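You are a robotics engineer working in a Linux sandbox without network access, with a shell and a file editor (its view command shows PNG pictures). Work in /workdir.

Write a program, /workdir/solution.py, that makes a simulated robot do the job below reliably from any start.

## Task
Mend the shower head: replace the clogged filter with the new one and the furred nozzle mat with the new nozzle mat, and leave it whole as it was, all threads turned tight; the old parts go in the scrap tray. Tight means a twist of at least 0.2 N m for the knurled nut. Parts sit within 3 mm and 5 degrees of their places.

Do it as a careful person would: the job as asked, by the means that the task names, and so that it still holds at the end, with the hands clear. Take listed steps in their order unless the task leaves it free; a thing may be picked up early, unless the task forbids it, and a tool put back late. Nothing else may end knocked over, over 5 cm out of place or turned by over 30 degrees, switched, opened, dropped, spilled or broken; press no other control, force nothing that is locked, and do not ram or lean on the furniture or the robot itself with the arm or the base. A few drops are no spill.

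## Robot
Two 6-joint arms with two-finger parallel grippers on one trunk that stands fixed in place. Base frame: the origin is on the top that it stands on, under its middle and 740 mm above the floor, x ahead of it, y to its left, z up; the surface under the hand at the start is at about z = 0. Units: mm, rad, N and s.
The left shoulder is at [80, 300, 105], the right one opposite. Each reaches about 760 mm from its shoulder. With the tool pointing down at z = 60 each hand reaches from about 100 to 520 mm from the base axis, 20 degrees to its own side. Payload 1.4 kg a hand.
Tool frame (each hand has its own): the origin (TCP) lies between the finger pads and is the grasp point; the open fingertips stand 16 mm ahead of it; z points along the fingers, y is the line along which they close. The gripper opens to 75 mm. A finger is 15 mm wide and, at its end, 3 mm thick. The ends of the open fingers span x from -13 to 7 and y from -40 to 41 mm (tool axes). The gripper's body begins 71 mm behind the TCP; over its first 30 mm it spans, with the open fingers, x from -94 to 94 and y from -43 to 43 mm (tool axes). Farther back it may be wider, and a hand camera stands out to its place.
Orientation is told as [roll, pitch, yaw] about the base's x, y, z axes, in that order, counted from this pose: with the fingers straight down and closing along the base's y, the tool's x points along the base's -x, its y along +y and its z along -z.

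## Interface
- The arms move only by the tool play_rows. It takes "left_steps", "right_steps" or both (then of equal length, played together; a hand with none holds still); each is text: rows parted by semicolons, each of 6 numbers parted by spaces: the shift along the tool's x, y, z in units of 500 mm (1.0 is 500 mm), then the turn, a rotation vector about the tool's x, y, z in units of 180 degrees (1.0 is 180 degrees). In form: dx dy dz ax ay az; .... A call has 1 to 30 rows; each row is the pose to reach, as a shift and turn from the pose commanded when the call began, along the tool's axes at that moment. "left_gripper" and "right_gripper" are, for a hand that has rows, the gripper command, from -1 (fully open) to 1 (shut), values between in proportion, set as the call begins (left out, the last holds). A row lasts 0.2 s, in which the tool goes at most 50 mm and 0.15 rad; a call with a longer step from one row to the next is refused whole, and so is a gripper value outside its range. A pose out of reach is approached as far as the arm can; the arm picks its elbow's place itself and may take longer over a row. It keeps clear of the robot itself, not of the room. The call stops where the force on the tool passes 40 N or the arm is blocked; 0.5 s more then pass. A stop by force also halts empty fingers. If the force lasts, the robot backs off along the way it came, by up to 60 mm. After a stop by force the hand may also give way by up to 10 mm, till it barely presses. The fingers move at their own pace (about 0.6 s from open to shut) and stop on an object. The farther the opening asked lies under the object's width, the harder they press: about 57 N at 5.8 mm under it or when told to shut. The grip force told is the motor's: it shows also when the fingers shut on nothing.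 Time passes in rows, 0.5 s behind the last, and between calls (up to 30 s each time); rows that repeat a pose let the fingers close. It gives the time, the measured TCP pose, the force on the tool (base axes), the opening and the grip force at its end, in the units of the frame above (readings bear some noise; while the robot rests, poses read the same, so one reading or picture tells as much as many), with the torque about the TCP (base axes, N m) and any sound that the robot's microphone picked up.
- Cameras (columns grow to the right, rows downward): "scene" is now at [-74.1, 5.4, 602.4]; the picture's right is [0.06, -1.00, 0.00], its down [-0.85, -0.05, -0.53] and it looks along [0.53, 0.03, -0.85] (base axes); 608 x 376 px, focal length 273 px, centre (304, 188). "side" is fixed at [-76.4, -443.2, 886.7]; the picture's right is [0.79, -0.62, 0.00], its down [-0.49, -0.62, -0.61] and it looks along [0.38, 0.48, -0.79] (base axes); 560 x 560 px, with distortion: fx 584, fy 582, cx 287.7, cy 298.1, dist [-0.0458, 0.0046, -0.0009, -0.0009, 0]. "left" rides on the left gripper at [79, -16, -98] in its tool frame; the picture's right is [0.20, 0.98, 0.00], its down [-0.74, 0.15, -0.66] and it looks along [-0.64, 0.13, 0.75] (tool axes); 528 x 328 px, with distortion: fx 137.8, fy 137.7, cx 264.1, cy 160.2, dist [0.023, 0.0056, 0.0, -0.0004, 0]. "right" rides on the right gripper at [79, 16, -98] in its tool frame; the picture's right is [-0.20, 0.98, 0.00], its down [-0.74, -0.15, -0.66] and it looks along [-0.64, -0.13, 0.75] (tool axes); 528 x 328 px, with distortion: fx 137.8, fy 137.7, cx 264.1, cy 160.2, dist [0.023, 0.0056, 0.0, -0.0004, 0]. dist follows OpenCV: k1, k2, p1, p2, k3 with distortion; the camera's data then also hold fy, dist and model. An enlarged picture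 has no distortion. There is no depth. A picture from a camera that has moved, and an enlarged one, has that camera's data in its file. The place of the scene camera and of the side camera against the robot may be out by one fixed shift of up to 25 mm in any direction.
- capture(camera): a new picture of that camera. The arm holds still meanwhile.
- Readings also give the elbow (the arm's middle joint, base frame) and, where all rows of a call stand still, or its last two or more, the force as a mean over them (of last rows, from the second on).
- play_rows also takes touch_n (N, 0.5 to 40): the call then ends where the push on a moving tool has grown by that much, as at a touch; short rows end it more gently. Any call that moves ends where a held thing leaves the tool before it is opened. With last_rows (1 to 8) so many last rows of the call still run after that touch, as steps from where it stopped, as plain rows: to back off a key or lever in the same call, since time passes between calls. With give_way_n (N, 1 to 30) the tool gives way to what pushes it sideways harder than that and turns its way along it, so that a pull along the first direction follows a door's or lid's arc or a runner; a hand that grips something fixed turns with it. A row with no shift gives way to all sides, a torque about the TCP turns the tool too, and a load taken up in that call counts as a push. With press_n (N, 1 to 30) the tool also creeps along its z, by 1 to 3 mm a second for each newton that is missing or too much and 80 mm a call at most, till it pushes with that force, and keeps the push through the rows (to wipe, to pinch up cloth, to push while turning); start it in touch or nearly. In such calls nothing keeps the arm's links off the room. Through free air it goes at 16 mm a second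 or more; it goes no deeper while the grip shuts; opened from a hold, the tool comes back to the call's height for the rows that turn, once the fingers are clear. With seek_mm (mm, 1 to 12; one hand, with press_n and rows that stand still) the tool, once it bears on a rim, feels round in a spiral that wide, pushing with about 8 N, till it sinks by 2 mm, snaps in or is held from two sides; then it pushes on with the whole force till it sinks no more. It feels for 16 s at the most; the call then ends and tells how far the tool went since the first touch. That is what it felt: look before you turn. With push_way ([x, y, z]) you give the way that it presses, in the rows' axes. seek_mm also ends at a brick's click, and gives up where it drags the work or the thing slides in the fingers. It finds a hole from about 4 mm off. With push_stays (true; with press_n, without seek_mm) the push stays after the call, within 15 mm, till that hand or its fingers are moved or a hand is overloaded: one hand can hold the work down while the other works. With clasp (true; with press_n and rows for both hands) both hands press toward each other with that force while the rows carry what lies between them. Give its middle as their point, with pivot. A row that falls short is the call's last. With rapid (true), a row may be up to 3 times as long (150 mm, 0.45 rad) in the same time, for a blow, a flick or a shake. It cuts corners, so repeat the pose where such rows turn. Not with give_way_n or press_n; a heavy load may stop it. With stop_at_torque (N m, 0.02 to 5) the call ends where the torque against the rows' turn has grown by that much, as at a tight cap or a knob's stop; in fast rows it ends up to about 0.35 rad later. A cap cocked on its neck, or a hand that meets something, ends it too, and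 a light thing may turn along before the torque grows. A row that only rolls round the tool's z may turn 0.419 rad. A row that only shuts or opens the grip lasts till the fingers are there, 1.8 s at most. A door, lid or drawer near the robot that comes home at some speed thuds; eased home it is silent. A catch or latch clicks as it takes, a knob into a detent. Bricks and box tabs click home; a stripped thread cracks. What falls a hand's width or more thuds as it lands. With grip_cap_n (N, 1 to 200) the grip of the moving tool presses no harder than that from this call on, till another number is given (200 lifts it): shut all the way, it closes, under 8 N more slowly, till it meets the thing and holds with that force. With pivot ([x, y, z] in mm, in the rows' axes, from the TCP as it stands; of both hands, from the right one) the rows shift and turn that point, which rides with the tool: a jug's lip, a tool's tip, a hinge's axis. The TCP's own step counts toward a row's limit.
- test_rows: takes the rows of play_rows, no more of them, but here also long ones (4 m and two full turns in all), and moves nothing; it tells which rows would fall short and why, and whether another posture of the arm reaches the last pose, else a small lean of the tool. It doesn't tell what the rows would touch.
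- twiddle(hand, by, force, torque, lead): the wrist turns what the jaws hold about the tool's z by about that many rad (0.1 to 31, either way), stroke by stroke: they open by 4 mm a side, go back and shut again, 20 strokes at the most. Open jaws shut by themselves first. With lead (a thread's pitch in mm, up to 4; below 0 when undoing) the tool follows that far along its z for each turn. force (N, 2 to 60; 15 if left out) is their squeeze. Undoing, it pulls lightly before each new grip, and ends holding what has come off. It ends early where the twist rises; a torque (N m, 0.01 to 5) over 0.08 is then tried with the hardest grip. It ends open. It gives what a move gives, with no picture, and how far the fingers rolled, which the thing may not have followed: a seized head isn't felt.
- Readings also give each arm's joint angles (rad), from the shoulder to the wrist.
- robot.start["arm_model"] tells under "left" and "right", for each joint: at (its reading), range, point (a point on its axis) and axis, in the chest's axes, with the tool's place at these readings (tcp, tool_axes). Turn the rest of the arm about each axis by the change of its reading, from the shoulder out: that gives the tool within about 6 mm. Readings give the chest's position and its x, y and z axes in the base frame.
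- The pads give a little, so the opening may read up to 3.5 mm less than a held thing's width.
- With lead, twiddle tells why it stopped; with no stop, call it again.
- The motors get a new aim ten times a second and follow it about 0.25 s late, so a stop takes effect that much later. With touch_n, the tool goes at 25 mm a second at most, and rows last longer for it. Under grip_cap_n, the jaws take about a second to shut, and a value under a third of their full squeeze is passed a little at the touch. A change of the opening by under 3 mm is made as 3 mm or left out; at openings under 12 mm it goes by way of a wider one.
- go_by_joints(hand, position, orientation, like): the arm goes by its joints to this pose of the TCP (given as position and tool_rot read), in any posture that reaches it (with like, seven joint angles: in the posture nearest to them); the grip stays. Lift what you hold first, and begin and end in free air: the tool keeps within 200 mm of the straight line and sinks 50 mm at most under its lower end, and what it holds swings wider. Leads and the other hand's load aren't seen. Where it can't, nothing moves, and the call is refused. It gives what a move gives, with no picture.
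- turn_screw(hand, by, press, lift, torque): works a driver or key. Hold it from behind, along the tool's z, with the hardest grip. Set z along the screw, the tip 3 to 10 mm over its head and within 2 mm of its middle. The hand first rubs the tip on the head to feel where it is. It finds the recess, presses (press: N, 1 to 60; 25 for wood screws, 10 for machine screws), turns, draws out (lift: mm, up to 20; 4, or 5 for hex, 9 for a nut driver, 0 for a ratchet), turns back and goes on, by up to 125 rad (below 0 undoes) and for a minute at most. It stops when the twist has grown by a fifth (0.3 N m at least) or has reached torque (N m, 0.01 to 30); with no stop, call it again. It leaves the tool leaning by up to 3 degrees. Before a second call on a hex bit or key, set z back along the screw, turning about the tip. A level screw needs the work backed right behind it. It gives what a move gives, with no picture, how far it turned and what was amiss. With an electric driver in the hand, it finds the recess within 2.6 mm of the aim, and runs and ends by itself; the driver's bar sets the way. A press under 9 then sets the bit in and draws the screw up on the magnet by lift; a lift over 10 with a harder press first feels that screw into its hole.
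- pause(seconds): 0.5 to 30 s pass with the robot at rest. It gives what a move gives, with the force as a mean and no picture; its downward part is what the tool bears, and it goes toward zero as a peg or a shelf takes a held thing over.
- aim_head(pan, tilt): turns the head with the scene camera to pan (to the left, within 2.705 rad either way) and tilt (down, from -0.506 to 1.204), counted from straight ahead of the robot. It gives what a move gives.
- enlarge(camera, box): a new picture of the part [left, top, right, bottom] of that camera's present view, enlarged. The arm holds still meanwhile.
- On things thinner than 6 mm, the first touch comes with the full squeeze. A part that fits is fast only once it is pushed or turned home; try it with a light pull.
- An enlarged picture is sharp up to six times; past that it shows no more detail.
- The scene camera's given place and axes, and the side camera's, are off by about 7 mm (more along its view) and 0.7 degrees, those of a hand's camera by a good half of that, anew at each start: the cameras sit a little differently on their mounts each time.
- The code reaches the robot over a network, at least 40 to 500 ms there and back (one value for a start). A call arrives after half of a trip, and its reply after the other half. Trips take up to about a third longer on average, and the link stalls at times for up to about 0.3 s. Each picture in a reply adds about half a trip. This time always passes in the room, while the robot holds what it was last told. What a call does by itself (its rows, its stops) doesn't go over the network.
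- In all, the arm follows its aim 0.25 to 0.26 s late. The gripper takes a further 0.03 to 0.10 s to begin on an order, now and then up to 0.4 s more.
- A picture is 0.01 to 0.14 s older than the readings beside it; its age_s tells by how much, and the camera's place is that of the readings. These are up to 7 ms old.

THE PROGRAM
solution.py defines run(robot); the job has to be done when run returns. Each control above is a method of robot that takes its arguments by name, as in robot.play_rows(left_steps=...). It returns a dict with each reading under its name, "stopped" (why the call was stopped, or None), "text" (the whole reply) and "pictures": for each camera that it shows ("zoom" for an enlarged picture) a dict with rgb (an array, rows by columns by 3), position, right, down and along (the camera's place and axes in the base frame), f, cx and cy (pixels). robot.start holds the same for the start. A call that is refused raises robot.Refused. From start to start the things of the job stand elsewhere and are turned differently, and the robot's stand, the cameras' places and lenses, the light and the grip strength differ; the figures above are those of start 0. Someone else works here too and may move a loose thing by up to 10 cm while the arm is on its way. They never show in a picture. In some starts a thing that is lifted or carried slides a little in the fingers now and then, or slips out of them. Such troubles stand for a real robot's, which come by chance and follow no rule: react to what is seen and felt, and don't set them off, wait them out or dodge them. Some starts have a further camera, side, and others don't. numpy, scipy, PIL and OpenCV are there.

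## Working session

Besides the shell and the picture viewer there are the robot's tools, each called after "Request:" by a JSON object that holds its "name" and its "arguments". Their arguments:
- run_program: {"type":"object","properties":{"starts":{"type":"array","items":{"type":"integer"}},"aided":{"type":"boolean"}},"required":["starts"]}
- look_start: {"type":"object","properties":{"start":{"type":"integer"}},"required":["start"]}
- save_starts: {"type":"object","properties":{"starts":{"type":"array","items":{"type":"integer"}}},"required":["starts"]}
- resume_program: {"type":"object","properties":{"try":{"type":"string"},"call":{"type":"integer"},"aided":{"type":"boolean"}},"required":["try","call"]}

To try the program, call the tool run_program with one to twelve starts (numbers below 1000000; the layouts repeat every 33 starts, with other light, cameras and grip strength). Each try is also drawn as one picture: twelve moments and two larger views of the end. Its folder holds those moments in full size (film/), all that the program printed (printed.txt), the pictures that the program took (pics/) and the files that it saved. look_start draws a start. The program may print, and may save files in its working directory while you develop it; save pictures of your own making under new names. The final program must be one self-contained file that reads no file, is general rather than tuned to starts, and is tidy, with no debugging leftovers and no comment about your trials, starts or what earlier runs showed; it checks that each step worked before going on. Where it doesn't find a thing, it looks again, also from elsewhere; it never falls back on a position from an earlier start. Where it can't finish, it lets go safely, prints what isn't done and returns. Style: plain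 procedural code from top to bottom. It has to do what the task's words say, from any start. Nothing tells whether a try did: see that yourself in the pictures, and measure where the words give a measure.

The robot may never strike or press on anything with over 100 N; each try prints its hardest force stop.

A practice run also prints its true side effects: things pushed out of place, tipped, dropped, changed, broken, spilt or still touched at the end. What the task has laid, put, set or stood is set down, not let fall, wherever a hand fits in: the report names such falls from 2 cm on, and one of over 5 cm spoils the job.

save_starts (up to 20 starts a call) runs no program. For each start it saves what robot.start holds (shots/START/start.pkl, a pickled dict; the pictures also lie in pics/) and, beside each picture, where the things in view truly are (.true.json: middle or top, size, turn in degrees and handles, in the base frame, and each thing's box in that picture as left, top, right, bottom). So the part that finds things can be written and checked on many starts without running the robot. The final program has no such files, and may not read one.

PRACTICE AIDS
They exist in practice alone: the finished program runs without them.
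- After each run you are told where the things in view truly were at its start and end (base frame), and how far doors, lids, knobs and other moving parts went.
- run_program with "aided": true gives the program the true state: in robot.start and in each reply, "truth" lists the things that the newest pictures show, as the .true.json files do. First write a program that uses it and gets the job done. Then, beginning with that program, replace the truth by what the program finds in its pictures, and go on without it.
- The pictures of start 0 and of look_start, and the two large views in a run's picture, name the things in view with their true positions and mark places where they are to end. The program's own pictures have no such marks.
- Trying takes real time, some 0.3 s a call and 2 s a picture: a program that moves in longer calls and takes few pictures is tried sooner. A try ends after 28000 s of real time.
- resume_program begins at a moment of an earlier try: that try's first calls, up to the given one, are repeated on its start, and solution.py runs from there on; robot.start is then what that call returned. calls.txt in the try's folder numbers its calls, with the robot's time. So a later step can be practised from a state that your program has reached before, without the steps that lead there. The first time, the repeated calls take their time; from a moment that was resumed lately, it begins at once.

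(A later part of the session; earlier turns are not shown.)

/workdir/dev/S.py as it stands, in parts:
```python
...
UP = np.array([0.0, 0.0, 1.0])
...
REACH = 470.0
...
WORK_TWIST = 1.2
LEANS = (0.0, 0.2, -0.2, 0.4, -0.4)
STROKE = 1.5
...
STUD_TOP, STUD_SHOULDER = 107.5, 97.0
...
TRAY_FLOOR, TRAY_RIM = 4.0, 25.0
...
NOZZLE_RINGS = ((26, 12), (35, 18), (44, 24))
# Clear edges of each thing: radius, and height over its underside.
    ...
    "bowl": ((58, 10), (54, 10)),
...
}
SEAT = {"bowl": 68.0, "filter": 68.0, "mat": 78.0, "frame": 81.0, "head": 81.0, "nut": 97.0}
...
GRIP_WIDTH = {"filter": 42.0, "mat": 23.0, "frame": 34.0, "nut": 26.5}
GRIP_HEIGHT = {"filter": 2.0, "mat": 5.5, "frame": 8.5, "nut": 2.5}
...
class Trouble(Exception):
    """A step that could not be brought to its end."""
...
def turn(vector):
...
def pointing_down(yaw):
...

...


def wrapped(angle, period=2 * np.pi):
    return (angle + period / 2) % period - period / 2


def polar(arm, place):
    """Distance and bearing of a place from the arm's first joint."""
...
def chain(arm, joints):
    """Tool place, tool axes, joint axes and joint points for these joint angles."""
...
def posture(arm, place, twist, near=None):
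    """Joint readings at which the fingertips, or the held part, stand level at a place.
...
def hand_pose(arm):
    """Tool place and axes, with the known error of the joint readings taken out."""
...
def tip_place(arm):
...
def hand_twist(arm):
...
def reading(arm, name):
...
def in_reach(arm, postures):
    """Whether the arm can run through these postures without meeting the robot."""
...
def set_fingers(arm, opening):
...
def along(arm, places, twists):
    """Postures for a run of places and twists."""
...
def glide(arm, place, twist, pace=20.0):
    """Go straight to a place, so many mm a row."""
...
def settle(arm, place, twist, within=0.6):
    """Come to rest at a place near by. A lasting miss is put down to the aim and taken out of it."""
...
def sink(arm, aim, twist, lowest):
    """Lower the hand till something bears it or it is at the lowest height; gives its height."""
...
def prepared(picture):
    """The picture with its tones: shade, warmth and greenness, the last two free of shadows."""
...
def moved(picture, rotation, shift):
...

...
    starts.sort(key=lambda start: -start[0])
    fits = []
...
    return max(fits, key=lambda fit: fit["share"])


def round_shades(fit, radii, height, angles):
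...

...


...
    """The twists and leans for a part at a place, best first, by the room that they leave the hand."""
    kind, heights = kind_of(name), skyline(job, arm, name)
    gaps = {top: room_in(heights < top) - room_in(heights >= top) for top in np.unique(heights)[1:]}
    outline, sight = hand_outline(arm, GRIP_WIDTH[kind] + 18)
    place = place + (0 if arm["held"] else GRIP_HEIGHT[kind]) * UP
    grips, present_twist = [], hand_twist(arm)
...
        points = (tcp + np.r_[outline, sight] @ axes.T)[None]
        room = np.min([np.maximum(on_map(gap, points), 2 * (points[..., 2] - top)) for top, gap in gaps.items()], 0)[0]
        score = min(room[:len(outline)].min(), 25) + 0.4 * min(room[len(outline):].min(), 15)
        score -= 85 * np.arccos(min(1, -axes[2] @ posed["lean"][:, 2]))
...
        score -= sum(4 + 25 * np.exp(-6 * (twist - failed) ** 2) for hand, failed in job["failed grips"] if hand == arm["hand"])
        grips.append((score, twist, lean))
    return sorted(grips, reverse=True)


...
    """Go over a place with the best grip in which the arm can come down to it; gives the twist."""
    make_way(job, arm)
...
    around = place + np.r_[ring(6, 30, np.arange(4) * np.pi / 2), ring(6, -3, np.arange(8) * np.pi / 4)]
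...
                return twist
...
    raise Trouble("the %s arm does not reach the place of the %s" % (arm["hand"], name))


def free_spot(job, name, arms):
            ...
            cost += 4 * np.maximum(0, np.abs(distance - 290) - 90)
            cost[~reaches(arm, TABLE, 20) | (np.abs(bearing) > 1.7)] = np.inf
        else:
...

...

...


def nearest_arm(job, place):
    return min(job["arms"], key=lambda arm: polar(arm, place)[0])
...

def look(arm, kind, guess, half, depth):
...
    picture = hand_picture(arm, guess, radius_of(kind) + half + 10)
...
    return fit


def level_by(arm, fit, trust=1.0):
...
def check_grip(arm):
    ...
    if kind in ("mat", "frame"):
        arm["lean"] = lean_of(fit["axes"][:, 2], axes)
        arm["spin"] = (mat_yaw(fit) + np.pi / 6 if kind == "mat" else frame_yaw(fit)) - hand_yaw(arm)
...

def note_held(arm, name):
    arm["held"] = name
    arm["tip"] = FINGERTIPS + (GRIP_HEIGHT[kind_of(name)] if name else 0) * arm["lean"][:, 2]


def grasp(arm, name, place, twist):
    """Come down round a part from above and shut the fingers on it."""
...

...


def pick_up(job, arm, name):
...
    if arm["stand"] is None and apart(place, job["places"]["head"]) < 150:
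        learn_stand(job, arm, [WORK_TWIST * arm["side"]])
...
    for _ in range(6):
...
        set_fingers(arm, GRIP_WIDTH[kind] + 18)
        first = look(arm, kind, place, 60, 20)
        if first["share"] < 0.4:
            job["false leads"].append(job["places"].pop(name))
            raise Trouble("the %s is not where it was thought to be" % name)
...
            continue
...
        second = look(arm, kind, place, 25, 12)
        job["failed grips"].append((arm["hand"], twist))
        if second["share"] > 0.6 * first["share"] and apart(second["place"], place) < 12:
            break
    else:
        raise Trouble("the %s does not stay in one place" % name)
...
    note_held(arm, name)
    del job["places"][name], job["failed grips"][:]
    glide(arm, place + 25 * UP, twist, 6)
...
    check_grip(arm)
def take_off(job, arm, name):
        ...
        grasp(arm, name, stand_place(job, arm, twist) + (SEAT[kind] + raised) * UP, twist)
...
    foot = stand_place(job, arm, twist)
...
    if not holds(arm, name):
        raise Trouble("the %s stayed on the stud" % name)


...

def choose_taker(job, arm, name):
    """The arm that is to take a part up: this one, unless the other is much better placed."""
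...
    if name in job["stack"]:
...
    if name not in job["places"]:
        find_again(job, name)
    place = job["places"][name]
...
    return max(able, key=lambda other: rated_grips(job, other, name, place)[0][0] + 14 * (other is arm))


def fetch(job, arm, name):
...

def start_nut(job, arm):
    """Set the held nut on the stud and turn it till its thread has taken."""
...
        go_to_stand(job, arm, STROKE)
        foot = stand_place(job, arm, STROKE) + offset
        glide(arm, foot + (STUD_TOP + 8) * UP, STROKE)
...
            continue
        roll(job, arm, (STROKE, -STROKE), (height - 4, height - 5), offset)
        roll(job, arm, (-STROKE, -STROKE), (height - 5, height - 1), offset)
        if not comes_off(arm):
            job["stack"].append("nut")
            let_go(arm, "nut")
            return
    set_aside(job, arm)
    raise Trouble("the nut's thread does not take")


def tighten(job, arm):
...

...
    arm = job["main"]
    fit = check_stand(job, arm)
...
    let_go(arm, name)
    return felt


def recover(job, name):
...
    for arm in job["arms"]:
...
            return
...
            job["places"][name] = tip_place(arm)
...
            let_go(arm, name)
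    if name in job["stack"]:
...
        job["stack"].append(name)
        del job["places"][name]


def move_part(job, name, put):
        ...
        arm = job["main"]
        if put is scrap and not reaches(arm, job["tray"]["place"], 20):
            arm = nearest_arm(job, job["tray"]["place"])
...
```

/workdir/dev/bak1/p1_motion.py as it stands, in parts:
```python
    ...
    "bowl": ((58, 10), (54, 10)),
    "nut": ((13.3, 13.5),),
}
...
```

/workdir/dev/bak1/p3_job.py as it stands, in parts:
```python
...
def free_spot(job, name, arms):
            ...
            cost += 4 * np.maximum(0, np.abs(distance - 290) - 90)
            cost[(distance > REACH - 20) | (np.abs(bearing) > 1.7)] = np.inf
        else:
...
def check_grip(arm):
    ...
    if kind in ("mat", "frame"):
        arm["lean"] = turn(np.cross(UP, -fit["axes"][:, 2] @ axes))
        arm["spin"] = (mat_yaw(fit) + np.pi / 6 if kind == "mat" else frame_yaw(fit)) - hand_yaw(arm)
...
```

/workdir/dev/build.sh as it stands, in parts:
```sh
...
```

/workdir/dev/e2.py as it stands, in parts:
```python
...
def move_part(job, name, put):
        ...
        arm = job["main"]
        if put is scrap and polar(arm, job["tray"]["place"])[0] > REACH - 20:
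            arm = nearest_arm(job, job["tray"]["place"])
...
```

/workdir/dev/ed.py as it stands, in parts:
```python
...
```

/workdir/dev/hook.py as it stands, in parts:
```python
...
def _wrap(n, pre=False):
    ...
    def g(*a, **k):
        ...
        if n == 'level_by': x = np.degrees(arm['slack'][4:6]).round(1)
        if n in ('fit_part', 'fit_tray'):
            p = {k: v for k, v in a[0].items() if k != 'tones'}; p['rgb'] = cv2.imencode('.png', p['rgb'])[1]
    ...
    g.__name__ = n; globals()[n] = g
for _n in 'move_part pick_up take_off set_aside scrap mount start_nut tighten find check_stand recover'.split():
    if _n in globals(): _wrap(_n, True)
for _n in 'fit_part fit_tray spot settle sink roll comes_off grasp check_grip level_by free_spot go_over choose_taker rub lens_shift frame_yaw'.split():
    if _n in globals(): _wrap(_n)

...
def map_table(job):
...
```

```bash
cd /workdir/dev
cat > e4.py <<'E'
from ed import *
sub(M,'"nut": ((13.3, 13.5),)','"nut": ((13.6, 13.5),)')
fn(V,'fit_part','''
def fit_part(picture, part, guess, half, depth, tilts=((0, 0, 0),)):
    """The best fit of the part within half across and depth up or down of a guess, near one of these tilts."""
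    starts, step = [], 1.0 if len(tilts) == 1 else 1.5
    for tilt in tilts:
        axes = turn(tilt)
        righted = moved(picture, axes.T, -guess @ axes)
        for rise in np.arange(-depth, depth + 1, 4.0 * step):
            score = roundness(righted, part, rise * UP, half, step)
            starts += [(score[at], guess + axes @ grid(rise * UP, half, step)[at], axes) for at in peaks(score, 3, 5)]
    starts.sort(key=lambda start: -start[0])
    fits = []
    for _, place, axes in starts[:4 + len(tilts)]:
        fits.append(fit_circles(picture, part, place, axes, (3 * step, 2.5 * step, 2, 1.5, 1, 1)))
        if np.linalg.norm(fits[-1]["place"] - place) > 20:
            fits[-1]["share"] = 0.0
    return max(fits, key=lambda fit: fit["share"])
''')
sub(M,'''NOZZLE_RINGS =''','''ASKEW = [(tilt * np.cos(way), tilt * np.sin(way), 0) for tilt in (0.2, 0.4, 0.6, 0.8) for way in np.arange(0, 6.2, 0.2 / tilt)]
NOZZLE_RINGS =''')
fn(J,'look','''
def look(arm, kind, guess, half, depth):
    """Fit a part in a new picture of the hand's camera: level if it seems so, else askew."""
    picture = hand_picture(arm, guess, radius_of(kind) + half + 10)
    fit = fit_part(picture, kind, guess, half, depth)
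    if fit["share"] < 0.52:
        askew = fit_part(picture, kind, guess, half, depth, ASKEW)
        if askew["share"] > max(0.5, fit["share"] + 0.12):
            return askew
    return fit
''')
fn(J,'rated_grips','''
def grip_options(arm, axis):
    """Twists and leans to choose from; for a part that lies askew, those that lean its way."""
    if axis[2] > np.cos(0.16):
        return [(twist, lean) for lean in (LEANS[:1] if arm["held"] else LEANS) for twist in np.linspace(-1.9, 1.9, 27)]
    way, tilt = np.arctan2(axis[1], axis[0]) - polar(arm, tip_place(arm))[1], np.arccos(axis[2])
    options = [(wrapped(way + flip + swerve), -np.cos(flip) * tilt * share)
               for flip in (0, np.pi) for swerve in (0, -0.2, 0.2) for share in (1, 0.6)]
    return [option for option in options if abs(option[0]) < 1.9]


def rated_grips(job, arm, name, place, axis=UP):
    """The twists and leans for a part at a place, best first, by the room that they leave the hand."""
    kind, heights = kind_of(name), skyline(job, arm, name)
    gaps = {top: room_in(heights < top) - room_in(heights >= top) for top in np.unique(heights)[1:]}
    outline, sight = hand_outline(arm, GRIP_WIDTH[kind] + 18)
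    place = place + (0 if arm["held"] else GRIP_HEIGHT[kind]) * UP
    grips, present_twist = [], hand_twist(arm)
    for twist, lean in grip_options(arm, axis):
        posed = leaning(arm, lean)
        tcp, axes = chain(arm, posture(posed, place, twist) + arm["slack"])[:2]
        points = (tcp + np.r_[outline, sight] @ axes.T)[None]
        room = np.min([np.maximum(on_map(gap, points), 2 * (points[..., 2] - top)) for top, gap in gaps.items()], 0)[0]
        score = min(room[:len(outline)].min(), 25) + 0.4 * min(room[len(outline):].min(), 15)
        score -= 85 * np.arccos(min(1, -axes[2] @ posed["lean"][:, 2]))
        score -= 1.5 * abs(twist - present_twist) + 18 * abs(abs(lean) - np.arccos(axis[2])) ** 0.5
        score -= sum(4 + 25 * np.exp(-6 * (twist - failed) ** 2) for hand, failed in job["failed grips"] if hand == arm["hand"])
        grips.append((score, twist, lean))
    return sorted(grips, reverse=True)
''')
fn(J,'go_over','''
def go_over(job, arm, name, place, axis=UP):
    """Go over a place with the best grip in which the arm can come down to it; gives the twist."""
    make_way(job, arm)
    height, refused = place[2] + 45, []
    around = place + np.r_[ring(6, 30, np.arange(4) * np.pi / 2), ring(6, -3, np.arange(8) * np.pi / 4)]
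    for _, twist, lean in rated_grips(job, arm, name, place, axis):
        if all(abs(twist - other[0]) > 0.2 or lean != other[1] for other in refused):
            postures = route(job, arm, place, twist, height, lean)
            if in_reach(arm, postures[::2] + along({**leaning(arm, lean), "joints": postures[-1]}, around, twist)):
                travel(job, arm, place, twist, height, lean)
                return twist
            refused.append((twist, lean))
    job["failed grips"] += [(arm["hand"], twist) for twist, _ in refused]
    raise Trouble("the %s arm does not reach the place of the %s" % (arm["hand"], name))
''')
fn(J,'pick_up','''
def sight_part(job, arm, name, fit):
    """Note where a fitted part lies; gives its place and its axis."""
    askew = fit["axes"][2, 2] < np.cos(0.16)
    trust = 1.0 if radius_of(name) > 50 else 0.5 * (name != "nut" and arm["stand"] is None)
    job["places"][name] = level_by(arm, fit, 0.0 if askew or fit["place"][2] > 50 else trust)
    return job["places"][name], fit["axes"][:, 2] if askew else UP


def pick_up(job, arm, name):
    """Take a loose part up, looking till it lies right under the hand."""
    kind, place, axis = kind_of(name), job["places"][name], UP
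    if arm["stand"] is None and apart(place, job["places"]["head"]) < 150:
        learn_stand(job, arm, [WORK_TWIST * arm["side"]])
    place = np.r_[place[:2], 92 * (apart(place, stand_place(job, arm)) < 50)]
    for _ in range(6):
        twist = go_over(job, arm, name, place, axis)
        set_fingers(arm, GRIP_WIDTH[kind] + 18)
        first = look(arm, kind, place, 60, 20)
        if first["share"] < 0.4:
            job["false leads"].append(job["places"].pop(name))
            raise Trouble("the %s is not where it was thought to be" % name)
        before, axis_before = place, axis
        place, axis = sight_part(job, arm, name, first)
        if apart(place, before) > 15 or axis @ axis_before < np.cos(0.15):
            continue
        glide(arm, place + (28 + 20 * np.arccos(axis[2])) * UP, twist, 12)
        second = look(arm, kind, place, 25, 12)
        job["failed grips"].append((arm["hand"], twist))
        if second["share"] > 0.6 * first["share"] and apart(second["place"], place) < 12:
            break
    else:
        raise Trouble("the %s does not stay in one place" % name)
    place, axis = sight_part(job, arm, name, second)
    grasp(arm, name, place + GRIP_HEIGHT[kind] * (axis - UP), twist)
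    note_held(arm, name)
    del job["places"][name], job["failed grips"][:]
    glide(arm, place + 25 * UP, twist, 6)
    if axis[2] < 1:
        arm["lean"] = lean_of(axis, hand_pose(arm)[1])
        glide(arm, place + 35 * UP, twist, 6)
    check_grip(arm)
''')
sub(J,'''turn(np.cross(UP, -fit["axes"][:, 2] @ axes))''','''lean_of(fit["axes"][:, 2], axes)''')
sub(M,'''def wrapped(''','''def lean_of(axis, tool_axes):
    """The turn from the tool's z to the downward axis of a held part."""
    sine = np.cross(UP, -axis @ tool_axes)
    return turn(sine / np.sinc(np.arcsin(np.linalg.norm(sine)) / np.pi))


def wrapped(''')
sub(J,'''    note_held(arm, name)
    glide(arm, stand_place(job, arm, twist) + (STUD_TOP + 12) * UP, twist, 3)
    if not holds(arm, name):
        raise Trouble("the %s stayed on the stud" % name)
    job["stack"].pop()
''','''    note_held(arm, job["stack"].pop())
    foot = stand_place(job, arm, twist)
    if kind == "frame":
        # A mat that rises with the frame is shaken off while the stud still guides it.
        for height in (STUD_TOP - 3, STUD_TOP + 2, STUD_TOP + 7):
            glide(arm, foot + height * UP, twist, 3)
            settle(arm, foot + height * UP, twist, 0.8)
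    glide(arm, foot + (STUD_TOP + (27 if kind == "frame" else 12)) * UP, twist, 3)
    if not holds(arm, name):
        raise Trouble("the %s stayed on the stud" % name)
''')
fn(J,'choose_taker','''
def choose_taker(job, arm, name):
    """The arm that is to take a part up: this one, unless the other is much better placed."""
    head = job["places"]["head"]
    if name in job["stack"]:
        return arm if reaches(arm, head, 20) else job["main"]
    if name not in job["places"]:
        find_again(job, name)
    place = job["places"][name]
    if apart(place, head) < 50:
        return job["main"]
    able = [other for other in job["arms"] if reaches(other, place)] or [nearest_arm(job, place)]
    return max(able, key=lambda other: rated_grips(job, other, name, place)[0][0] + 14 * (other is arm))
''')
sub(J,'''def nearest_arm(''','''def reaches(arm, place, spare=0.0):
    """Whether a place is near enough for the arm and not behind the trunk."""
    distance, bearing = polar(arm, place)
    return (distance < REACH - spare) & ((bearing * arm["side"] > -1.35) | (distance < 240))


def nearest_arm(''')
sub(J,'''cost[(distance > REACH - 20) | (np.abs(bearing) > 1.7)]''','''cost[~reaches(arm, TABLE, 20) | (np.abs(bearing) > 1.7)]''')
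sub(J,'''put is scrap and polar(arm, job["tray"]["place"])[0] > REACH - 20:''','''put is scrap and not reaches(arm, job["tray"]["place"], 20):''')
fn(J,'start_nut','''
def start_nut(job, arm):
    """Set the held nut on the stud and turn it till its thread has taken."""
    for offset in search_pattern(2.2)[:7]:
        go_to_stand(job, arm, STROKE)
        foot = stand_place(job, arm, STROKE) + offset
        glide(arm, foot + (STUD_TOP + 8) * UP, STROKE)
        settle(arm, foot + (STUD_TOP + 6) * UP, STROKE)
        height = sink(arm, foot + (STUD_TOP + 6) * UP, STROKE, foot[2] + SEAT["nut"]) - foot[2]
        if height < SEAT["nut"] + 1:
            continue
        roll(job, arm, (STROKE, -STROKE), (height - 4, height - 5), offset)
        roll(job, arm, (-STROKE, -STROKE), (height - 5, height - 1), offset)
        if not comes_off(arm):
            job["stack"].append("nut")
            let_go(arm, "nut")
            return
    set_aside(job, arm)
    raise Trouble("the nut's thread does not take")
''')
fn(J,'recover','''
def on_stud(job, name):
    """Whether the part is the uppermost on the stud: the nut by feel, the others by sight."""
    arm = job["main"]
    fit = check_stand(job, arm)
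    if name != "nut":
        return fit["kind"] == kind_of(name) and fit["share"] > (0.4 if fit["kind"] == "filter" else 0.55)
    glide(arm, stand_place(job, arm, hand_twist(arm)) + (SEAT["nut"] + 9) * UP, hand_twist(arm), 5)
    set_fingers(arm, 18)
    felt = holds(arm, name)
    let_go(arm, name)
    return felt


def recover(job, name):
    """Take stock after a mishap: is the part in a hand, on the stud or loose?"""
    for arm in job["arms"]:
        if arm["held"] and holds(arm, name):
            return
        if arm["held"]:
            job["places"][name] = tip_place(arm)
        if arm["held"] or reading(arm, "grip_force") > 5:
            let_go(arm, name)
    if name in job["stack"]:
        job["stack"].remove(name)
        job["places"][name] = job["places"]["head"]
    if name in job["places"] and apart(job["places"][name], job["places"]["head"]) < 35 and on_stud(job, name):
        job["stack"].append(name)
        del job["places"][name]
''')
open('hook.py','a').write('''
_mt = map_table
def map_table(job):
    r = _mt(job); cv2.imwrite('map_%04d.png' % _N[0], np.dstack([job['bare'] * 120, job['bare'] * 120, job['tall'] * 255]).astype(np.uint8)); return r
_rg = rated_grips
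def rated_grips(job, arm, *a):
    r = _rg(job, arm, *a); log('   rated', arm['hand'], np.round(r[0], 1)); return r
''')
E
python3 e4.py; sh build.sh; cat > /tmp/a.py <<'E'
import sys,time; sys.path.insert(0,'/workdir/dev')
from pc import *
import S
print(S.pointing_down(0)@S.turn([0,.3,0]).T@[0,0,-1])
L=[]
for n,k,h,d in((179,'frame',12,8),(192,'mat',60,20),(194,'mat',60,20)):
    p,a,r=fits(20,39,n); p=S.prepared(p); g=a[1].copy()
    if k=='mat': g[2]=92
    t=time.time(); f0=S.fit_part(p,k,g,h,d); f=S.fit_part(p,k,g,h,d,S.ASKEW); print(f0['share'].round(2),f['share'].round(2),f['place'].round(1),np.degrees(np.arccos(f['axes'][2,2])).round(1),round(time.time()-t,1))
    L.append(drawn(p,(k,),f))
mont(L[:2],cols=2,scale=.8)
E
python3 /tmp/a.py
```

```text
1329 dev/S.py
[-0.29552021  0.          0.95533649]
0.39 0.72 [170.3 -55.9 109.6] 19.2 5.5
0.32 0.91 [288.8  24.7 109. ] 40.7 7.4
0.32 0.9 [288.8  24.5 109.2] 40.8 8.0
```

View /workdir/pics/m.png

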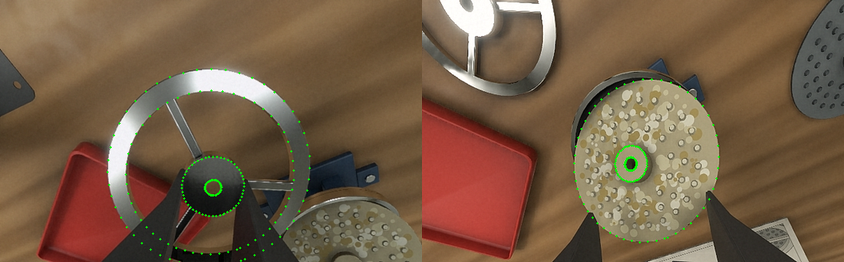

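```bash
cd /workdir/dev && cat build.sh && cat p1_motion.py
```

```text
cd /workdir/dev
if [ "$1" = final ]; then cat p1_motion.py p2_vision.py p3_job.py > ../solution.py; else cat p1_motion.py p2_vision.py p3_job.py $1 hook.py > ../solution.py; fi
cat p1_motion.py p2_vision.py p3_job.py > S.py; cd ..; python3 -c "import solution"; wc -l dev/S.py
"""Mend the shower head: swap its filter and nozzle mat, refit the frame, tighten the nut.

Lengths are in mm and angles in rad. The place of a part is the middle of its underside.
"""
import cv2
import numpy as np
from scipy.optimize import least_squares
from scipy.signal import fftconvolve

UP = np.array([0.0, 0.0, 1.0])
FINGERTIPS = np.array([0.5, 0.0, 16.0])
SHAKE = 0.012 * np.array([1, 1, 0, 1, 2, 2, 2])
REACH = 470.0
CARRY_HEIGHT = 45.0
WORK_TWIST = 1.2
LEANS = (0.0, 0.2, -0.2, 0.4, -0.4)
STROKE = 1.5
# Points on one side of the hand: tool x, distance out from the finger's pad, height over the fingertips.
FINGER_OUTLINE = ((6, 3, 0), (-5, 3, 0), (8, 7, 20), (-24, 6, 20), (8, 12, 41), (-18, 12, 41), (-45, 8, 41),
                  (9, 20, 62), (-25, 18, 62), (-60, 14, 62), (10, 25, 76), (-35, 24, 76), (-75, 20, 76))
BODY_OUTLINE = ((-94, 43, 87), (-94, 0, 87), (-50, 43, 87), (94, 28, 95), (65, 28, 95), (94, 0, 95))

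STUD_TOP, STUD_SHOULDER = 107.5, 97.0
PITCH = 1.25
TIGHT = 0.25
TRAY_HALF = np.array([100.0, 80.0])
TRAY_FLOOR, TRAY_RIM = 4.0, 25.0
ASKEW = [(tilt * np.cos(way), tilt * np.sin(way), 0) for tilt in (0.2, 0.4, 0.6, 0.8) for way in np.arange(0, 6.2, 0.2 / tilt)]
NOZZLE_RINGS = ((26, 12), (35, 18), (44, 24))
# Clear edges of each thing: radius, and height over its underside.
CIRCLES = {
    "head": ((60, 6.5), (50, 6.5)),
    "frame": ((60, 6.5), (50, 6.5), (17.5, 16), (4.6, 16)),
    "mat": ((57, 3), (11.9, 15), (4.4, 15)),
    "filter": ((22, 10), (19, 10), (5.4, 10)),
    "bowl": ((58, 10), (54, 10)),
    "nut": ((13.6, 13.5),),
}
SEAT = {"bowl": 68.0, "filter": 68.0, "mat": 78.0, "frame": 81.0, "head": 81.0, "nut": 97.0}
SEAT_PLAY = {"filter": 5.0, "mat": 4.0, "frame": 2.2}
GRIP_WIDTH = {"filter": 42.0, "mat": 23.0, "frame": 34.0, "nut": 26.5}
GRIP_HEIGHT = {"filter": 2.0, "mat": 5.5, "frame": 8.5, "nut": 2.5}
HOLE_HEIGHT = {"filter": 0.0, "mat": 0.0, "frame": 12.0, "nut": 0.0}
# Bounds on each thing's warmth of colour, counted from the table's.
WARMTH = {"head": (-0.55, -0.1), "new mat": (-0.8, -0.48), "old mat": (-0.48, -0.1), "new filter": (-1.2, -0.45),
          "old filter": (-0.35, 0.4), "frame": (-1.2, 0.4), "nut": (-1.0, -0.2)}


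class Trouble(Exception):
    """A step that could not be brought to its end."""


# ---------------------------------------------------------------- arm geometry

def turn(vector):
    return cv2.Rodrigues(np.array(vector, float))[0]


def turn_between(start, end):
    """Rotation vector, in base axes, that takes one orientation to another."""
    m = end @ start.T
    sine = np.array([m[2, 1] - m[1, 2], m[0, 2] - m[2, 0], m[1, 0] - m[0, 1]]) / 2
    size = np.linalg.norm(sine) + 1e-12
    return sine / size * np.arctan2(size, (np.trace(m) - 1) / 2)


def pointing_down(yaw):
    return turn(yaw * UP) @ np.diag([-1.0, 1.0, -1.0])


def lean_of(axis, tool_axes):
    """The turn from the tool's z to the downward axis of a held part."""
    sine = np.cross(UP, -axis @ tool_axes)
    return turn(sine / np.sinc(np.arcsin(np.linalg.norm(sine)) / np.pi))


def wrapped(angle, period=2 * np.pi):
    return (angle + period / 2) % period - period / 2


def polar(arm, place):
    """Distance and bearing of a place from the arm's first joint."""
    d = np.asarray(place)[..., :2] - arm["foot"]
    return np.hypot(d[..., 0], d[..., 1]), np.arctan2(d[..., 1], d[..., 0])


def chain(arm, joints):
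    """Tool place, tool axes, joint axes and joint points for these joint angles."""
    model = arm["model"]
    rotation, shift, axes, points = np.eye(3), arm["chest"], [], []
    for axis, point, angle in zip(model["axis"], model["point"], joints - model["at"]):
        axes.append(rotation @ axis)
        points.append(rotation @ point + shift)
        step = turn(axis * angle)
        shift = shift + rotation @ (point - step @ point)
        rotation = rotation @ step
    return rotation @ model["tcp"] + shift, rotation @ model["tool_axes"].T, np.array(axes), np.array(points)


def solve(arm, place, axes, tip, joints, low=-np.inf, high=np.inf):
    """Joint angles that put a tool point at a place; at a joint's limit the tool leans."""
    for _ in range(60):
        tcp, now, joint_axes, points = chain(arm, joints)
        at = tcp + now @ tip
        error = np.r_[place - at, 15 * turn_between(now, axes)]
        jacobian = np.r_[np.cross(joint_axes, at - points).T, 15 * joint_axes.T]
        for _ in range(2):
            step = np.linalg.solve(jacobian.T @ jacobian + np.eye(7), jacobian.T @ error)
            jacobian[:, (joints >= high) & (step > 0) | (joints <= low) & (step < 0)] = 0
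        largest = np.abs(step).max()
        joints = np.clip(joints + step / max(1, largest / 0.3), low, high)
        if largest < 2e-5:
            break
    return joints


def posture(arm, place, twist, near=None):
    """Joint readings at which the fingertips, or the held part, stand level at a place.

    The twist is the hand's yaw counted from the arm's own bearing."""
    bearing = polar(arm, place)[1]
    if near is None:
        near = arm["model"]["at"] * [0, 1, 1, 1, 1, 1, 0] + [bearing, 0, 0, 0, 0, 0, -twist]
    low, high = arm["model"]["range"].T + arm["slack"]
    margin = 0.03 * (high > low)
    axes = pointing_down(bearing + twist) @ arm["lean"].T
    return solve(arm, place, axes, arm["tip"], near + arm["slack"], low + margin, high - margin) - arm["slack"]


def read_pose(arm):
    roll, pitch, yaw = reading(arm, "tool_rot")
    axes = turn([0, 0, yaw]) @ turn([0, pitch, 0]) @ turn([roll, 0, 0]) @ pointing_down(0)
    return reading(arm, "position"), axes


def read_joints(arm):
    return solve(arm, *read_pose(arm), np.zeros(3), reading(arm, "joint angles"))


def hand_pose(arm):
    """Tool place and axes, with the known error of the joint readings taken out."""
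    return chain(arm, read_joints(arm) + arm["slack"])[:2]


def tip_place(arm):
    tcp, axes = hand_pose(arm)
    return tcp + axes @ arm["tip"]


def hand_yaw(arm):
    axes = hand_pose(arm)[1]
    return np.arctan2(-axes[0, 1], axes[1, 1])


def hand_twist(arm):
    return wrapped(hand_yaw(arm) - polar(arm, tip_place(arm))[1])


# ---------------------------------------------------------------- moving

def make_arm(robot, hand):
    model = {key: np.array(value, float) for key, value in robot.start["arm_model"][hand].items()}
    left, _, right = np.linalg.svd(model["tool_axes"])
    model["tool_axes"] = left @ right
    arm = dict(robot=robot, hand=hand, model=model, reply=robot.start, foot=model["point"][0, :2],
               chest=np.array(robot.start["chest position"]), slack=np.zeros(7), lens=np.zeros(3),
               side=np.sign(model["point"][0, 1]), tip=FINGERTIPS, lean=np.eye(3), spin=0.0,
               held=None, stand=None, parked=False)
    arm["aim"], arm["joints"] = read_pose(arm), read_joints(arm)
    tcp, axes = arm["aim"]
    arm["camera"] = moved(prepared(robot.start["pictures"][hand]), axes.T, -tcp @ axes)
    return arm


def reading(arm, name):
    return np.array(arm["reply"][arm["hand"] + "_" + name], float)


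def rows_text(arm, poses):
    start, axes = arm["aim"]
    rows = [np.r_[(p - start) @ axes / 500, turn_between(axes, r) @ axes / np.pi] for p, r in poses]
    return ";".join(" ".join("%.7f" % v for v in row) for row in rows)


def in_reach(arm, postures):
    """Whether the arm can run through these postures without meeting the robot."""
    poses = [chain(arm, postures[int(k)])[:2] for k in np.linspace(0, len(postures) - 1, 30).round()]
    return "fall short" not in arm["robot"].test_rows(**{arm["hand"] + "_steps": rows_text(arm, poses)})["text"]


def play(arm, postures, opening=None, **limits):
    """Run the arm through these postures, a row each, or more where the step is long."""
    poses, arm["parked"] = [arm["aim"]], False
    for joints in postures:
        (start, start_axes), (end, end_axes) = poses[-1], chain(arm, joints)[:2]
        swing = turn_between(start_axes, end_axes)
        count = int(max(np.linalg.norm(end - start) / 40, np.linalg.norm(swing) / 0.145)) + 1
        poses += [(start + (end - start) * k / count, turn(swing * k / count) @ start_axes)
                  for k in range(1, count + 1)]
    for first in range(1, len(poses), 30):
        batch = poses[first:first + 30]
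        order = {arm["hand"] + "_steps": rows_text(arm, batch), **limits}
        if opening is not None:
            order[arm["hand"] + "_gripper"] = 1 - opening / 37.5
        reply = arm["reply"] = arm["robot"].play_rows(**order)
        arm["aim"], arm["joints"] = batch[-1], postures[-1]
        if reply["stopped"] or "out of reach" in reply["text"]:
            arm["aim"], arm["joints"] = read_pose(arm), read_joints(arm)
            raise Trouble("the %s arm came to a halt: %s" % (arm["hand"], reply["stopped"] or "out of reach"))


def set_fingers(arm, opening):
    play(arm, [arm["joints"]] * 2, opening)


def along(arm, places, twists):
    """Postures for a run of places and twists."""
    postures = [arm["joints"]]
    for place, twist in zip(places, np.broadcast_to(twists, len(places))):
        postures.append(posture(arm, place, twist, postures[-1]))
    return postures[1:]


def shaken(joints, rows=8):
    """A dying shake about a posture: it leaves no joint stuck short of its aim."""
    return [joints + SHAKE * (-1) ** k * (1 - k / rows) for k in range(rows + 1)]


def glide(arm, place, twist, pace=20.0):
    """Go straight to a place, so many mm a row."""
    start, start_twist = tip_place(arm), hand_twist(arm)
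    count = int(max(np.linalg.norm(place - start) / pace, abs(twist - start_twist) / 0.13)) + 2
    play(arm, along(arm, np.linspace(start, place, count)[1:], np.linspace(start_twist, twist, count)[1:]))


def settle(arm, place, twist, within=0.6):
    """Come to rest at a place near by. A lasting miss is put down to the aim and taken out of it."""
    joints, before = posture(arm, place, twist, arm["joints"]), np.inf
    for _ in range(4):
        play(arm, [joints] + shaken(joints))
        miss = place - tip_place(arm)
        (aim, aim_axes), (tcp, axes) = arm["aim"], read_pose(arm)
        if np.linalg.norm(miss * [1, 1, 0.3]) < within:
            return
        if np.linalg.norm(miss) > max(4.5, 0.7 * before):
            raise Trouble("something is in the %s hand's way" % arm["hand"])
        before = np.linalg.norm(miss)
        share = 0.8 if before > 2.5 else 0.4
        arm["aim"] = aim + share * (tcp - aim), turn(share * turn_between(aim_axes, axes)) @ aim_axes


def sink(arm, aim, twist, lowest):
    """Lower the hand till something bears it or it is at the lowest height; gives its height."""
    height = tip_place(arm)[2]
    while height > lowest and aim[2] > lowest - 12:
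        play(arm, along(arm, aim - np.outer([1, 2, 3], UP), twist))
        aim, before, height = aim - 3 * UP, height, tip_place(arm)[2]
        if before - height < 1 and height - aim[2] > 4.5 or height - aim[2] > 10:
            play(arm, along(arm, [np.r_[aim[:2], height - 1]], twist))
            break
    return height


def rub(arm, aim, twist):
    """Rub to and fro through a place, in one direction after another."""
    rows = np.arange(25)
    play(arm, along(arm, aim + ring(6 * np.sin(rows * np.pi / 2), 0, rows // 4 * 2.0), twist))


def work_down(arm, aim, twist, lowest):
    """Lower the held part to below a height, rubbing it past each edge that it catches on; gives its height."""
    heights = [np.inf, np.inf]
    while True:
        heights.append(sink(arm, aim, twist, lowest - 7))
        if heights[-1] < lowest or heights[-3] - heights[-1] < 1.2:
            return heights[-1]
        rub(arm, np.r_[aim[:2], heights[-1] - 3], twist)
        aim = np.r_[aim[:2], tip_place(arm)[2] - 1]
```

```bash
cd /workdir/dev && cat p2_vision.py
```

```text
# ---------------------------------------------------------------- pictures

def project(picture, points):
    """Pixel column and row of points, in a picture without distortion."""
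    d = np.asarray(points, float) - picture["position"]
    depth = np.maximum(d @ picture["along"], 1.0)
    return np.stack([picture["cx"] - 0.5 + picture["f"] * (d @ picture["right"]) / depth,
                     picture["cy"] - 0.5 + picture["f"] * (d @ picture["down"]) / depth], -1)


def sight_lines(picture, pixels):
    x, y = np.moveaxis((pixels + 0.5 - [picture["cx"], picture["cy"]]) / picture["f"], -1, 0)
    return picture["along"] + x[..., None] * picture["right"] + y[..., None] * picture["down"]


def sample(image, pixels):
    pixels = np.clip(pixels, -9, 9999).astype(np.float32)
    return cv2.remap(image, pixels[..., 0], pixels[..., 1], cv2.INTER_LINEAR, borderValue=(np.nan,) * 3)


def prepared(picture):
    """The picture with its tones: shade, warmth and greenness, the last two free of shadows."""
    picture = {key: np.array(picture[key]) for key in ("rgb", "position", "right", "down", "along", "f", "cx", "cy")}
    red, green, blue = np.moveaxis(np.log(cv2.GaussianBlur(picture["rgb"].astype(np.float32), (0, 0), 0.7) + 15), -1, 0)
    picture["tones"] = np.dstack([(red + green + blue) / 6, red - blue, 2 * green - red - blue])
    return picture


def moved(picture, rotation, shift):
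    """The picture with its camera turned and shifted."""
    turned = {key: rotation @ picture[key] for key in ("right", "down", "along")}
    return {**picture, **turned, "position": rotation @ picture["position"] + shift}


def hand_picture(arm, place=None, radius=0.0):
    """What the hand's camera sees within a radius of a place, or all that it sees."""
    (tcp, axes), (read_tcp, read_axes) = hand_pose(arm), read_pose(arm)
    size = np.array(arm["camera"]["rgb"].shape[1::-1])
    low, high = np.zeros(2), size
    if place is not None:
        pixels = project(arm["camera"], (place + ring(radius, 8, np.arange(0, 6.3, 0.2)) - tcp) @ axes - arm["lens"])
        low = np.clip(pixels.min(0), 0, size - 60)
        high = np.clip(pixels.max(0), low + 60, size)
    reply = arm["robot"].enlarge(camera=arm["hand"], box=[int(v) for v in (*low, *high)])
    rotation = axes @ read_axes.T
    return moved(prepared(reply["pictures"]["zoom"]), rotation, tcp + axes @ arm["lens"] - rotation @ read_tcp)


def colours(picture, points):
    """Tones at these points, counted from the tone of the table's wood in that picture."""
    tones = picture["tones"].reshape(-1, 3)
    wooden = tones[(tones[:, 1] > 0.3) & (tones[:, 2] > -0.25)]
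    return sample(picture["tones"], project(picture, points)) - np.median(wooden if len(wooden) else tones, 0)


def is_wood(colour):
    return (colour[..., 1] > -0.25) & (colour[..., 2] > -0.3)


def is_red(colour):
    return (colour[..., 1] > -0.25) & (colour[..., 2] < -0.45)


def grid(middle, half, step):
    ticks = np.arange(-int(half / step), int(half / step) + 1) * step
    x, y = np.meshgrid(ticks, ticks)
    return np.dstack([x, y, 0 * x]) + middle


def ring(radius, height, angles):
    return np.stack(np.broadcast_arrays(radius * np.cos(angles), radius * np.sin(angles), height), -1)


# ---------------------------------------------------------------- round parts

def roundness(picture, part, middle, half, step):
    """For each place of a level grid, how well the edges there follow the part's circles."""
    total, weights = 0.0, 0.0
    for radius, height in CIRCLES[part]:
        if radius < 3 * step:
            continue
        kernel = grid(0, radius + 2 * step, step) @ [1, 1j, 0]
        band = np.maximum(0, 1 - np.abs(np.abs(kernel) - radius) / step)
        wide = (int(half / step) + len(band) // 2 + 0.5) * step
        flat = cv2.GaussianBlur(sample(picture["tones"], project(picture, grid(middle + height * UP, wide, step))), (0, 0), 1)
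        slope = np.nan_to_num(np.gradient(flat, axis=1) + 1j * np.gradient(flat, axis=0))
        edges = (slope ** 2).sum(-1) / ((np.abs(slope) ** 2).sum(-1) + 0.03 ** 2)
        match = fftconvolve(edges, band * np.exp(-2j * np.angle(kernel)) / band.sum(), "valid").real
        total, weights = total + match * radius ** 0.5, weights + radius ** 0.5
    return total / weights


def peaks(score, count, apart):
    tops = np.argwhere(score >= cv2.dilate(score, np.ones((apart, apart))))
    return sorted(map(tuple, tops), key=lambda at: -score[at])[:count]


def edge_lines(picture, radius, height, place, axes, width):
    """Sight lines through the clearest edge within a width of a circle, all the way round."""
    offsets = np.linspace(-width, width, 41)
    angles = np.linspace(0, 2 * np.pi, int(20 * radius ** 0.5), endpoint=False)
    pixels = project(picture, place + ring(radius + offsets, height, angles[:, None]) @ axes.T)
    across = pixels[:, -1:] - pixels[:, :1]
    across /= np.linalg.norm(across, axis=-1, keepdims=True) + 1e-9
    jump = sample(picture["tones"], pixels + across) - sample(picture["tones"], pixels - across)
    jump = np.nan_to_num(np.linalg.norm(jump, axis=-1))
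    crest = (jump[:, 1:-1] >= jump[:, :-2]) & (jump[:, 1:-1] >= jump[:, 2:]) & (jump[:, 1:-1] > 0.05)
    best = (crest * (jump * np.exp(-(offsets / width) ** 2))[:, 1:-1]).argmax(1) + 1
    return sight_lines(picture, pixels[np.arange(len(angles)), best][crest.any(1)]), len(angles)


def fit_circles(picture, part, place, axes, widths):
    """Fit the part's circles to the picture: its place, its axes and the share of edge found."""
    circles = CIRCLES[part]
    pose = np.r_[place, 0, 0]

    def misses(pose):
        now = turn([*pose[3:], 0]) @ axes
        eye, result = (picture["position"] - pose[:3]) @ now, []
        for (radius, height), (lines, _) in zip(circles, found):
            lines = lines @ now
            points = eye + lines * (height - eye[2]) / lines[:, 2:]
            result.append(np.hypot(points[:, 0], points[:, 1]) - radius)
        return np.concatenate(result)

    def cost(pose):
        miss = misses(pose) / (width / 5)
        return np.r_[np.sign(miss) * np.sqrt(np.log1p(miss ** 2)), pose[3:] / 0.04]

    for width in widths:
        found = [edge_lines(picture, *circle, pose[:3], turn([*pose[3:], 0]) @ axes, width) for circle in circles]
        pose = least_squares(cost, pose, x_scale=[1, 1, 1, 0.02, 0.02], max_nfev=15).x
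    share = (np.abs(misses(pose)) < widths[-1] / 3).sum() / sum(count for _, count in found)
    return dict(kind=part, place=pose[:3], axes=turn([*pose[3:], 0]) @ axes, share=share, picture=picture)


def fit_part(picture, part, guess, half, depth, tilts=((0, 0, 0),)):
    """The best fit of the part within half across and depth up or down of a guess, near one of these tilts."""
    starts, step = [], 1.0 if len(tilts) == 1 else 1.5
    for tilt in tilts:
        axes = turn(tilt)
        righted = moved(picture, axes.T, -guess @ axes)
        for rise in np.arange(-depth, depth + 1, 4.0 * step):
            score = roundness(righted, part, rise * UP, half, step)
            starts += [(score[at], guess + axes @ grid(rise * UP, half, step)[at], axes) for at in peaks(score, 3, 5)]
    starts.sort(key=lambda start: -start[0])
    fits = []
    for _, place, axes in starts[:4 + len(tilts)]:
        fits.append(fit_circles(picture, part, place, axes, (3 * step, 2.5 * step, 2, 1.5, 1, 1)))
        if np.linalg.norm(fits[-1]["place"] - place) > 20:
            fits[-1]["share"] = 0.0
    return max(fits, key=lambda fit: fit["share"])


def round_shades(fit, radii, height, angles):
    points = fit["place"] + ring(np.array(radii)[:, None], height, angles) @ fit["axes"].T
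    return sample(fit["picture"]["tones"], project(fit["picture"], points))


def mat_yaw(fit):
    """Direction of a straight row of nozzles, which comes again every sixth of a turn."""
    angles = np.radians(np.arange(0, 360, 0.5))
    score = np.zeros(len(angles))
    for radius, count in NOZZLE_RINGS:
        shade = round_shades(fit, radius + np.arange(-2, 2.1, 0.5), 5.0, angles)[..., 0].mean(0)
        beside = round_shades(fit, [radius - 4.5, radius + 4.5], 5.0, angles)[..., 0].mean(0)
        wave = np.clip(np.nan_to_num(shade - beside), -0.15, 0.15) @ np.exp(-1j * count * angles)
        score += (wave * np.exp(1j * count * angles)).real
    return angles[score.argmin()]


def frame_yaw(fit):
    """Direction of one of the frame's three spokes."""
    angles, radii = np.radians(np.arange(0, 360, 0.5)), np.arange(26, 48, 0.5)
    tones = round_shades(fit, radii, 6.0, angles)
    across = (np.roll(tones, -1, 1) - np.roll(tones, 1, 1)) / (2 * angles[1] * radii[:, None, None])
    across, outward = (across ** 2).sum(-1), (np.gradient(tones, 0.5, axis=0) ** 2).sum(-1)
    edges = np.nan_to_num((across - outward) / (across + outward + 0.06 ** 2))
    score = sum(np.roll(row, side * round(2.0 / radius / angles[1])) for row, radius in zip(edges, radii) for side in (-1, 1))
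    score = sum(np.roll(score, k) for k in range(-2, 3))
    return angles[score.reshape(3, -1).sum(0).argmax()]


# ---------------------------------------------------------------- the tray

def tray_gap(points, middle, yaw):
    """How far points lie outside the tray's outline; below zero inside it."""
    return (np.abs((points - middle) @ turn(yaw * UP))[..., :2] - TRAY_HALF).max(-1)


def fit_tray(picture, guess, half, rises):
    """The red rectangle near a guess: the middle of its foot and the way of its long side, or None."""
    best, near = None, grid(0, 140, 4.0)
    for rise in rises:
        points = grid(guess + rise * UP, half, 4.0)
        colour = colours(picture, points + (TRAY_RIM - 2) * UP)
        red = is_red(colour)
        if red.sum() < 250:
            continue
        for yaw in np.radians(np.arange(0, 180, 3)):
            gap = tray_gap(near, 0, yaw)
            inside = np.clip(0.5 - gap / 6, 0, 1)
            score = fftconvolve(red, inside, "same") - fftconvolve(is_wood(colour), inside * (gap > -12), "same")
            score /= red.sum()
            if score.max() > (best["score"] if best else 0.6):
                best = dict(score=score.max(), place=points.reshape(-1, 3)[score.argmax()], yaw=yaw)
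    return best


# ---------------------------------------------------------------- the hands' cameras

def fingertip_pixels(grey, behind):
    """The topmost pixel of each dark shape that reaches into the picture from below."""
    darker = grey < 0.88 * behind
    if not darker.any():
        return []
    finger = darker & (grey < (behind + np.median(grey[darker])) / 2)
    finger = cv2.morphologyEx(finger.astype(np.uint8), cv2.MORPH_OPEN, np.ones((3, 3)))
    count, labels, stats, _ = cv2.connectedComponentsWithStats(finger)
    tips = []
    for label in range(1, count):
        top, area = stats[label, [cv2.CC_STAT_TOP, cv2.CC_STAT_AREA]]
        if area > 500:
            tips.append([np.nonzero(labels[top:top + 6] == label)[1].mean(), top - 0.5])
    return tips


def lens_shift(shots):
    """How far a hand camera sits from its given place, from the fingertips in its pictures."""
    greys = [cv2.GaussianBlur(picture["rgb"].mean(2), (0, 0), 1) for picture, _, _ in shots]
    seen = [np.reshape(fingertip_pixels(grey, np.max(greys, 0)) or [-999, -999], (-1, 2)) for grey in greys]

    def misses(shift):
        result = []
        for (picture, (tcp, axes), opening), pixels in zip(shots, seen):
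            for side in (-1, 1):
                offsets = project(picture, tcp + axes @ ([6, side * (opening / 2 + 1.65), 15.5] - shift)) - pixels
                result.append(min(offsets, key=np.linalg.norm))
        return np.ravel(result)

    fits = [least_squares(misses, [x, y, 0.0], loss="cauchy", f_scale=2) for x in (-6, 0, 6) for y in (-5, 0, 5)]
    best = min(fits, key=lambda fit: fit.cost)
    agreeing = (np.linalg.norm(best.fun.reshape(-1, 2), axis=1) < 2.5).sum()
    return best.x if agreeing >= 2 * len(shots) - 1 and np.abs(best.x).max() < 15 else None


def calibrate_camera(arm):
    """Find the camera's true seat; against a dark ground the hand turns and tries again."""
    for twist in (0.0, -0.8, 0.8, -1.6, 1.6):
        glide(arm, tip_place(arm), twist * arm["side"])
        shots = []
        for opening in (26, 45, 75):
            set_fingers(arm, opening)
            picture = arm["robot"].enlarge(camera=arm["hand"], box=[205, 96, 323, 169])["pictures"]["zoom"]
            shots.append((prepared(picture), read_pose(arm), reading(arm, "opening")))
        shift = lens_shift(shots)
        if shift is not None:
            arm["lens"] = shift
            return
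    raise Trouble("the %s camera does not show the fingertips" % arm["hand"])
```

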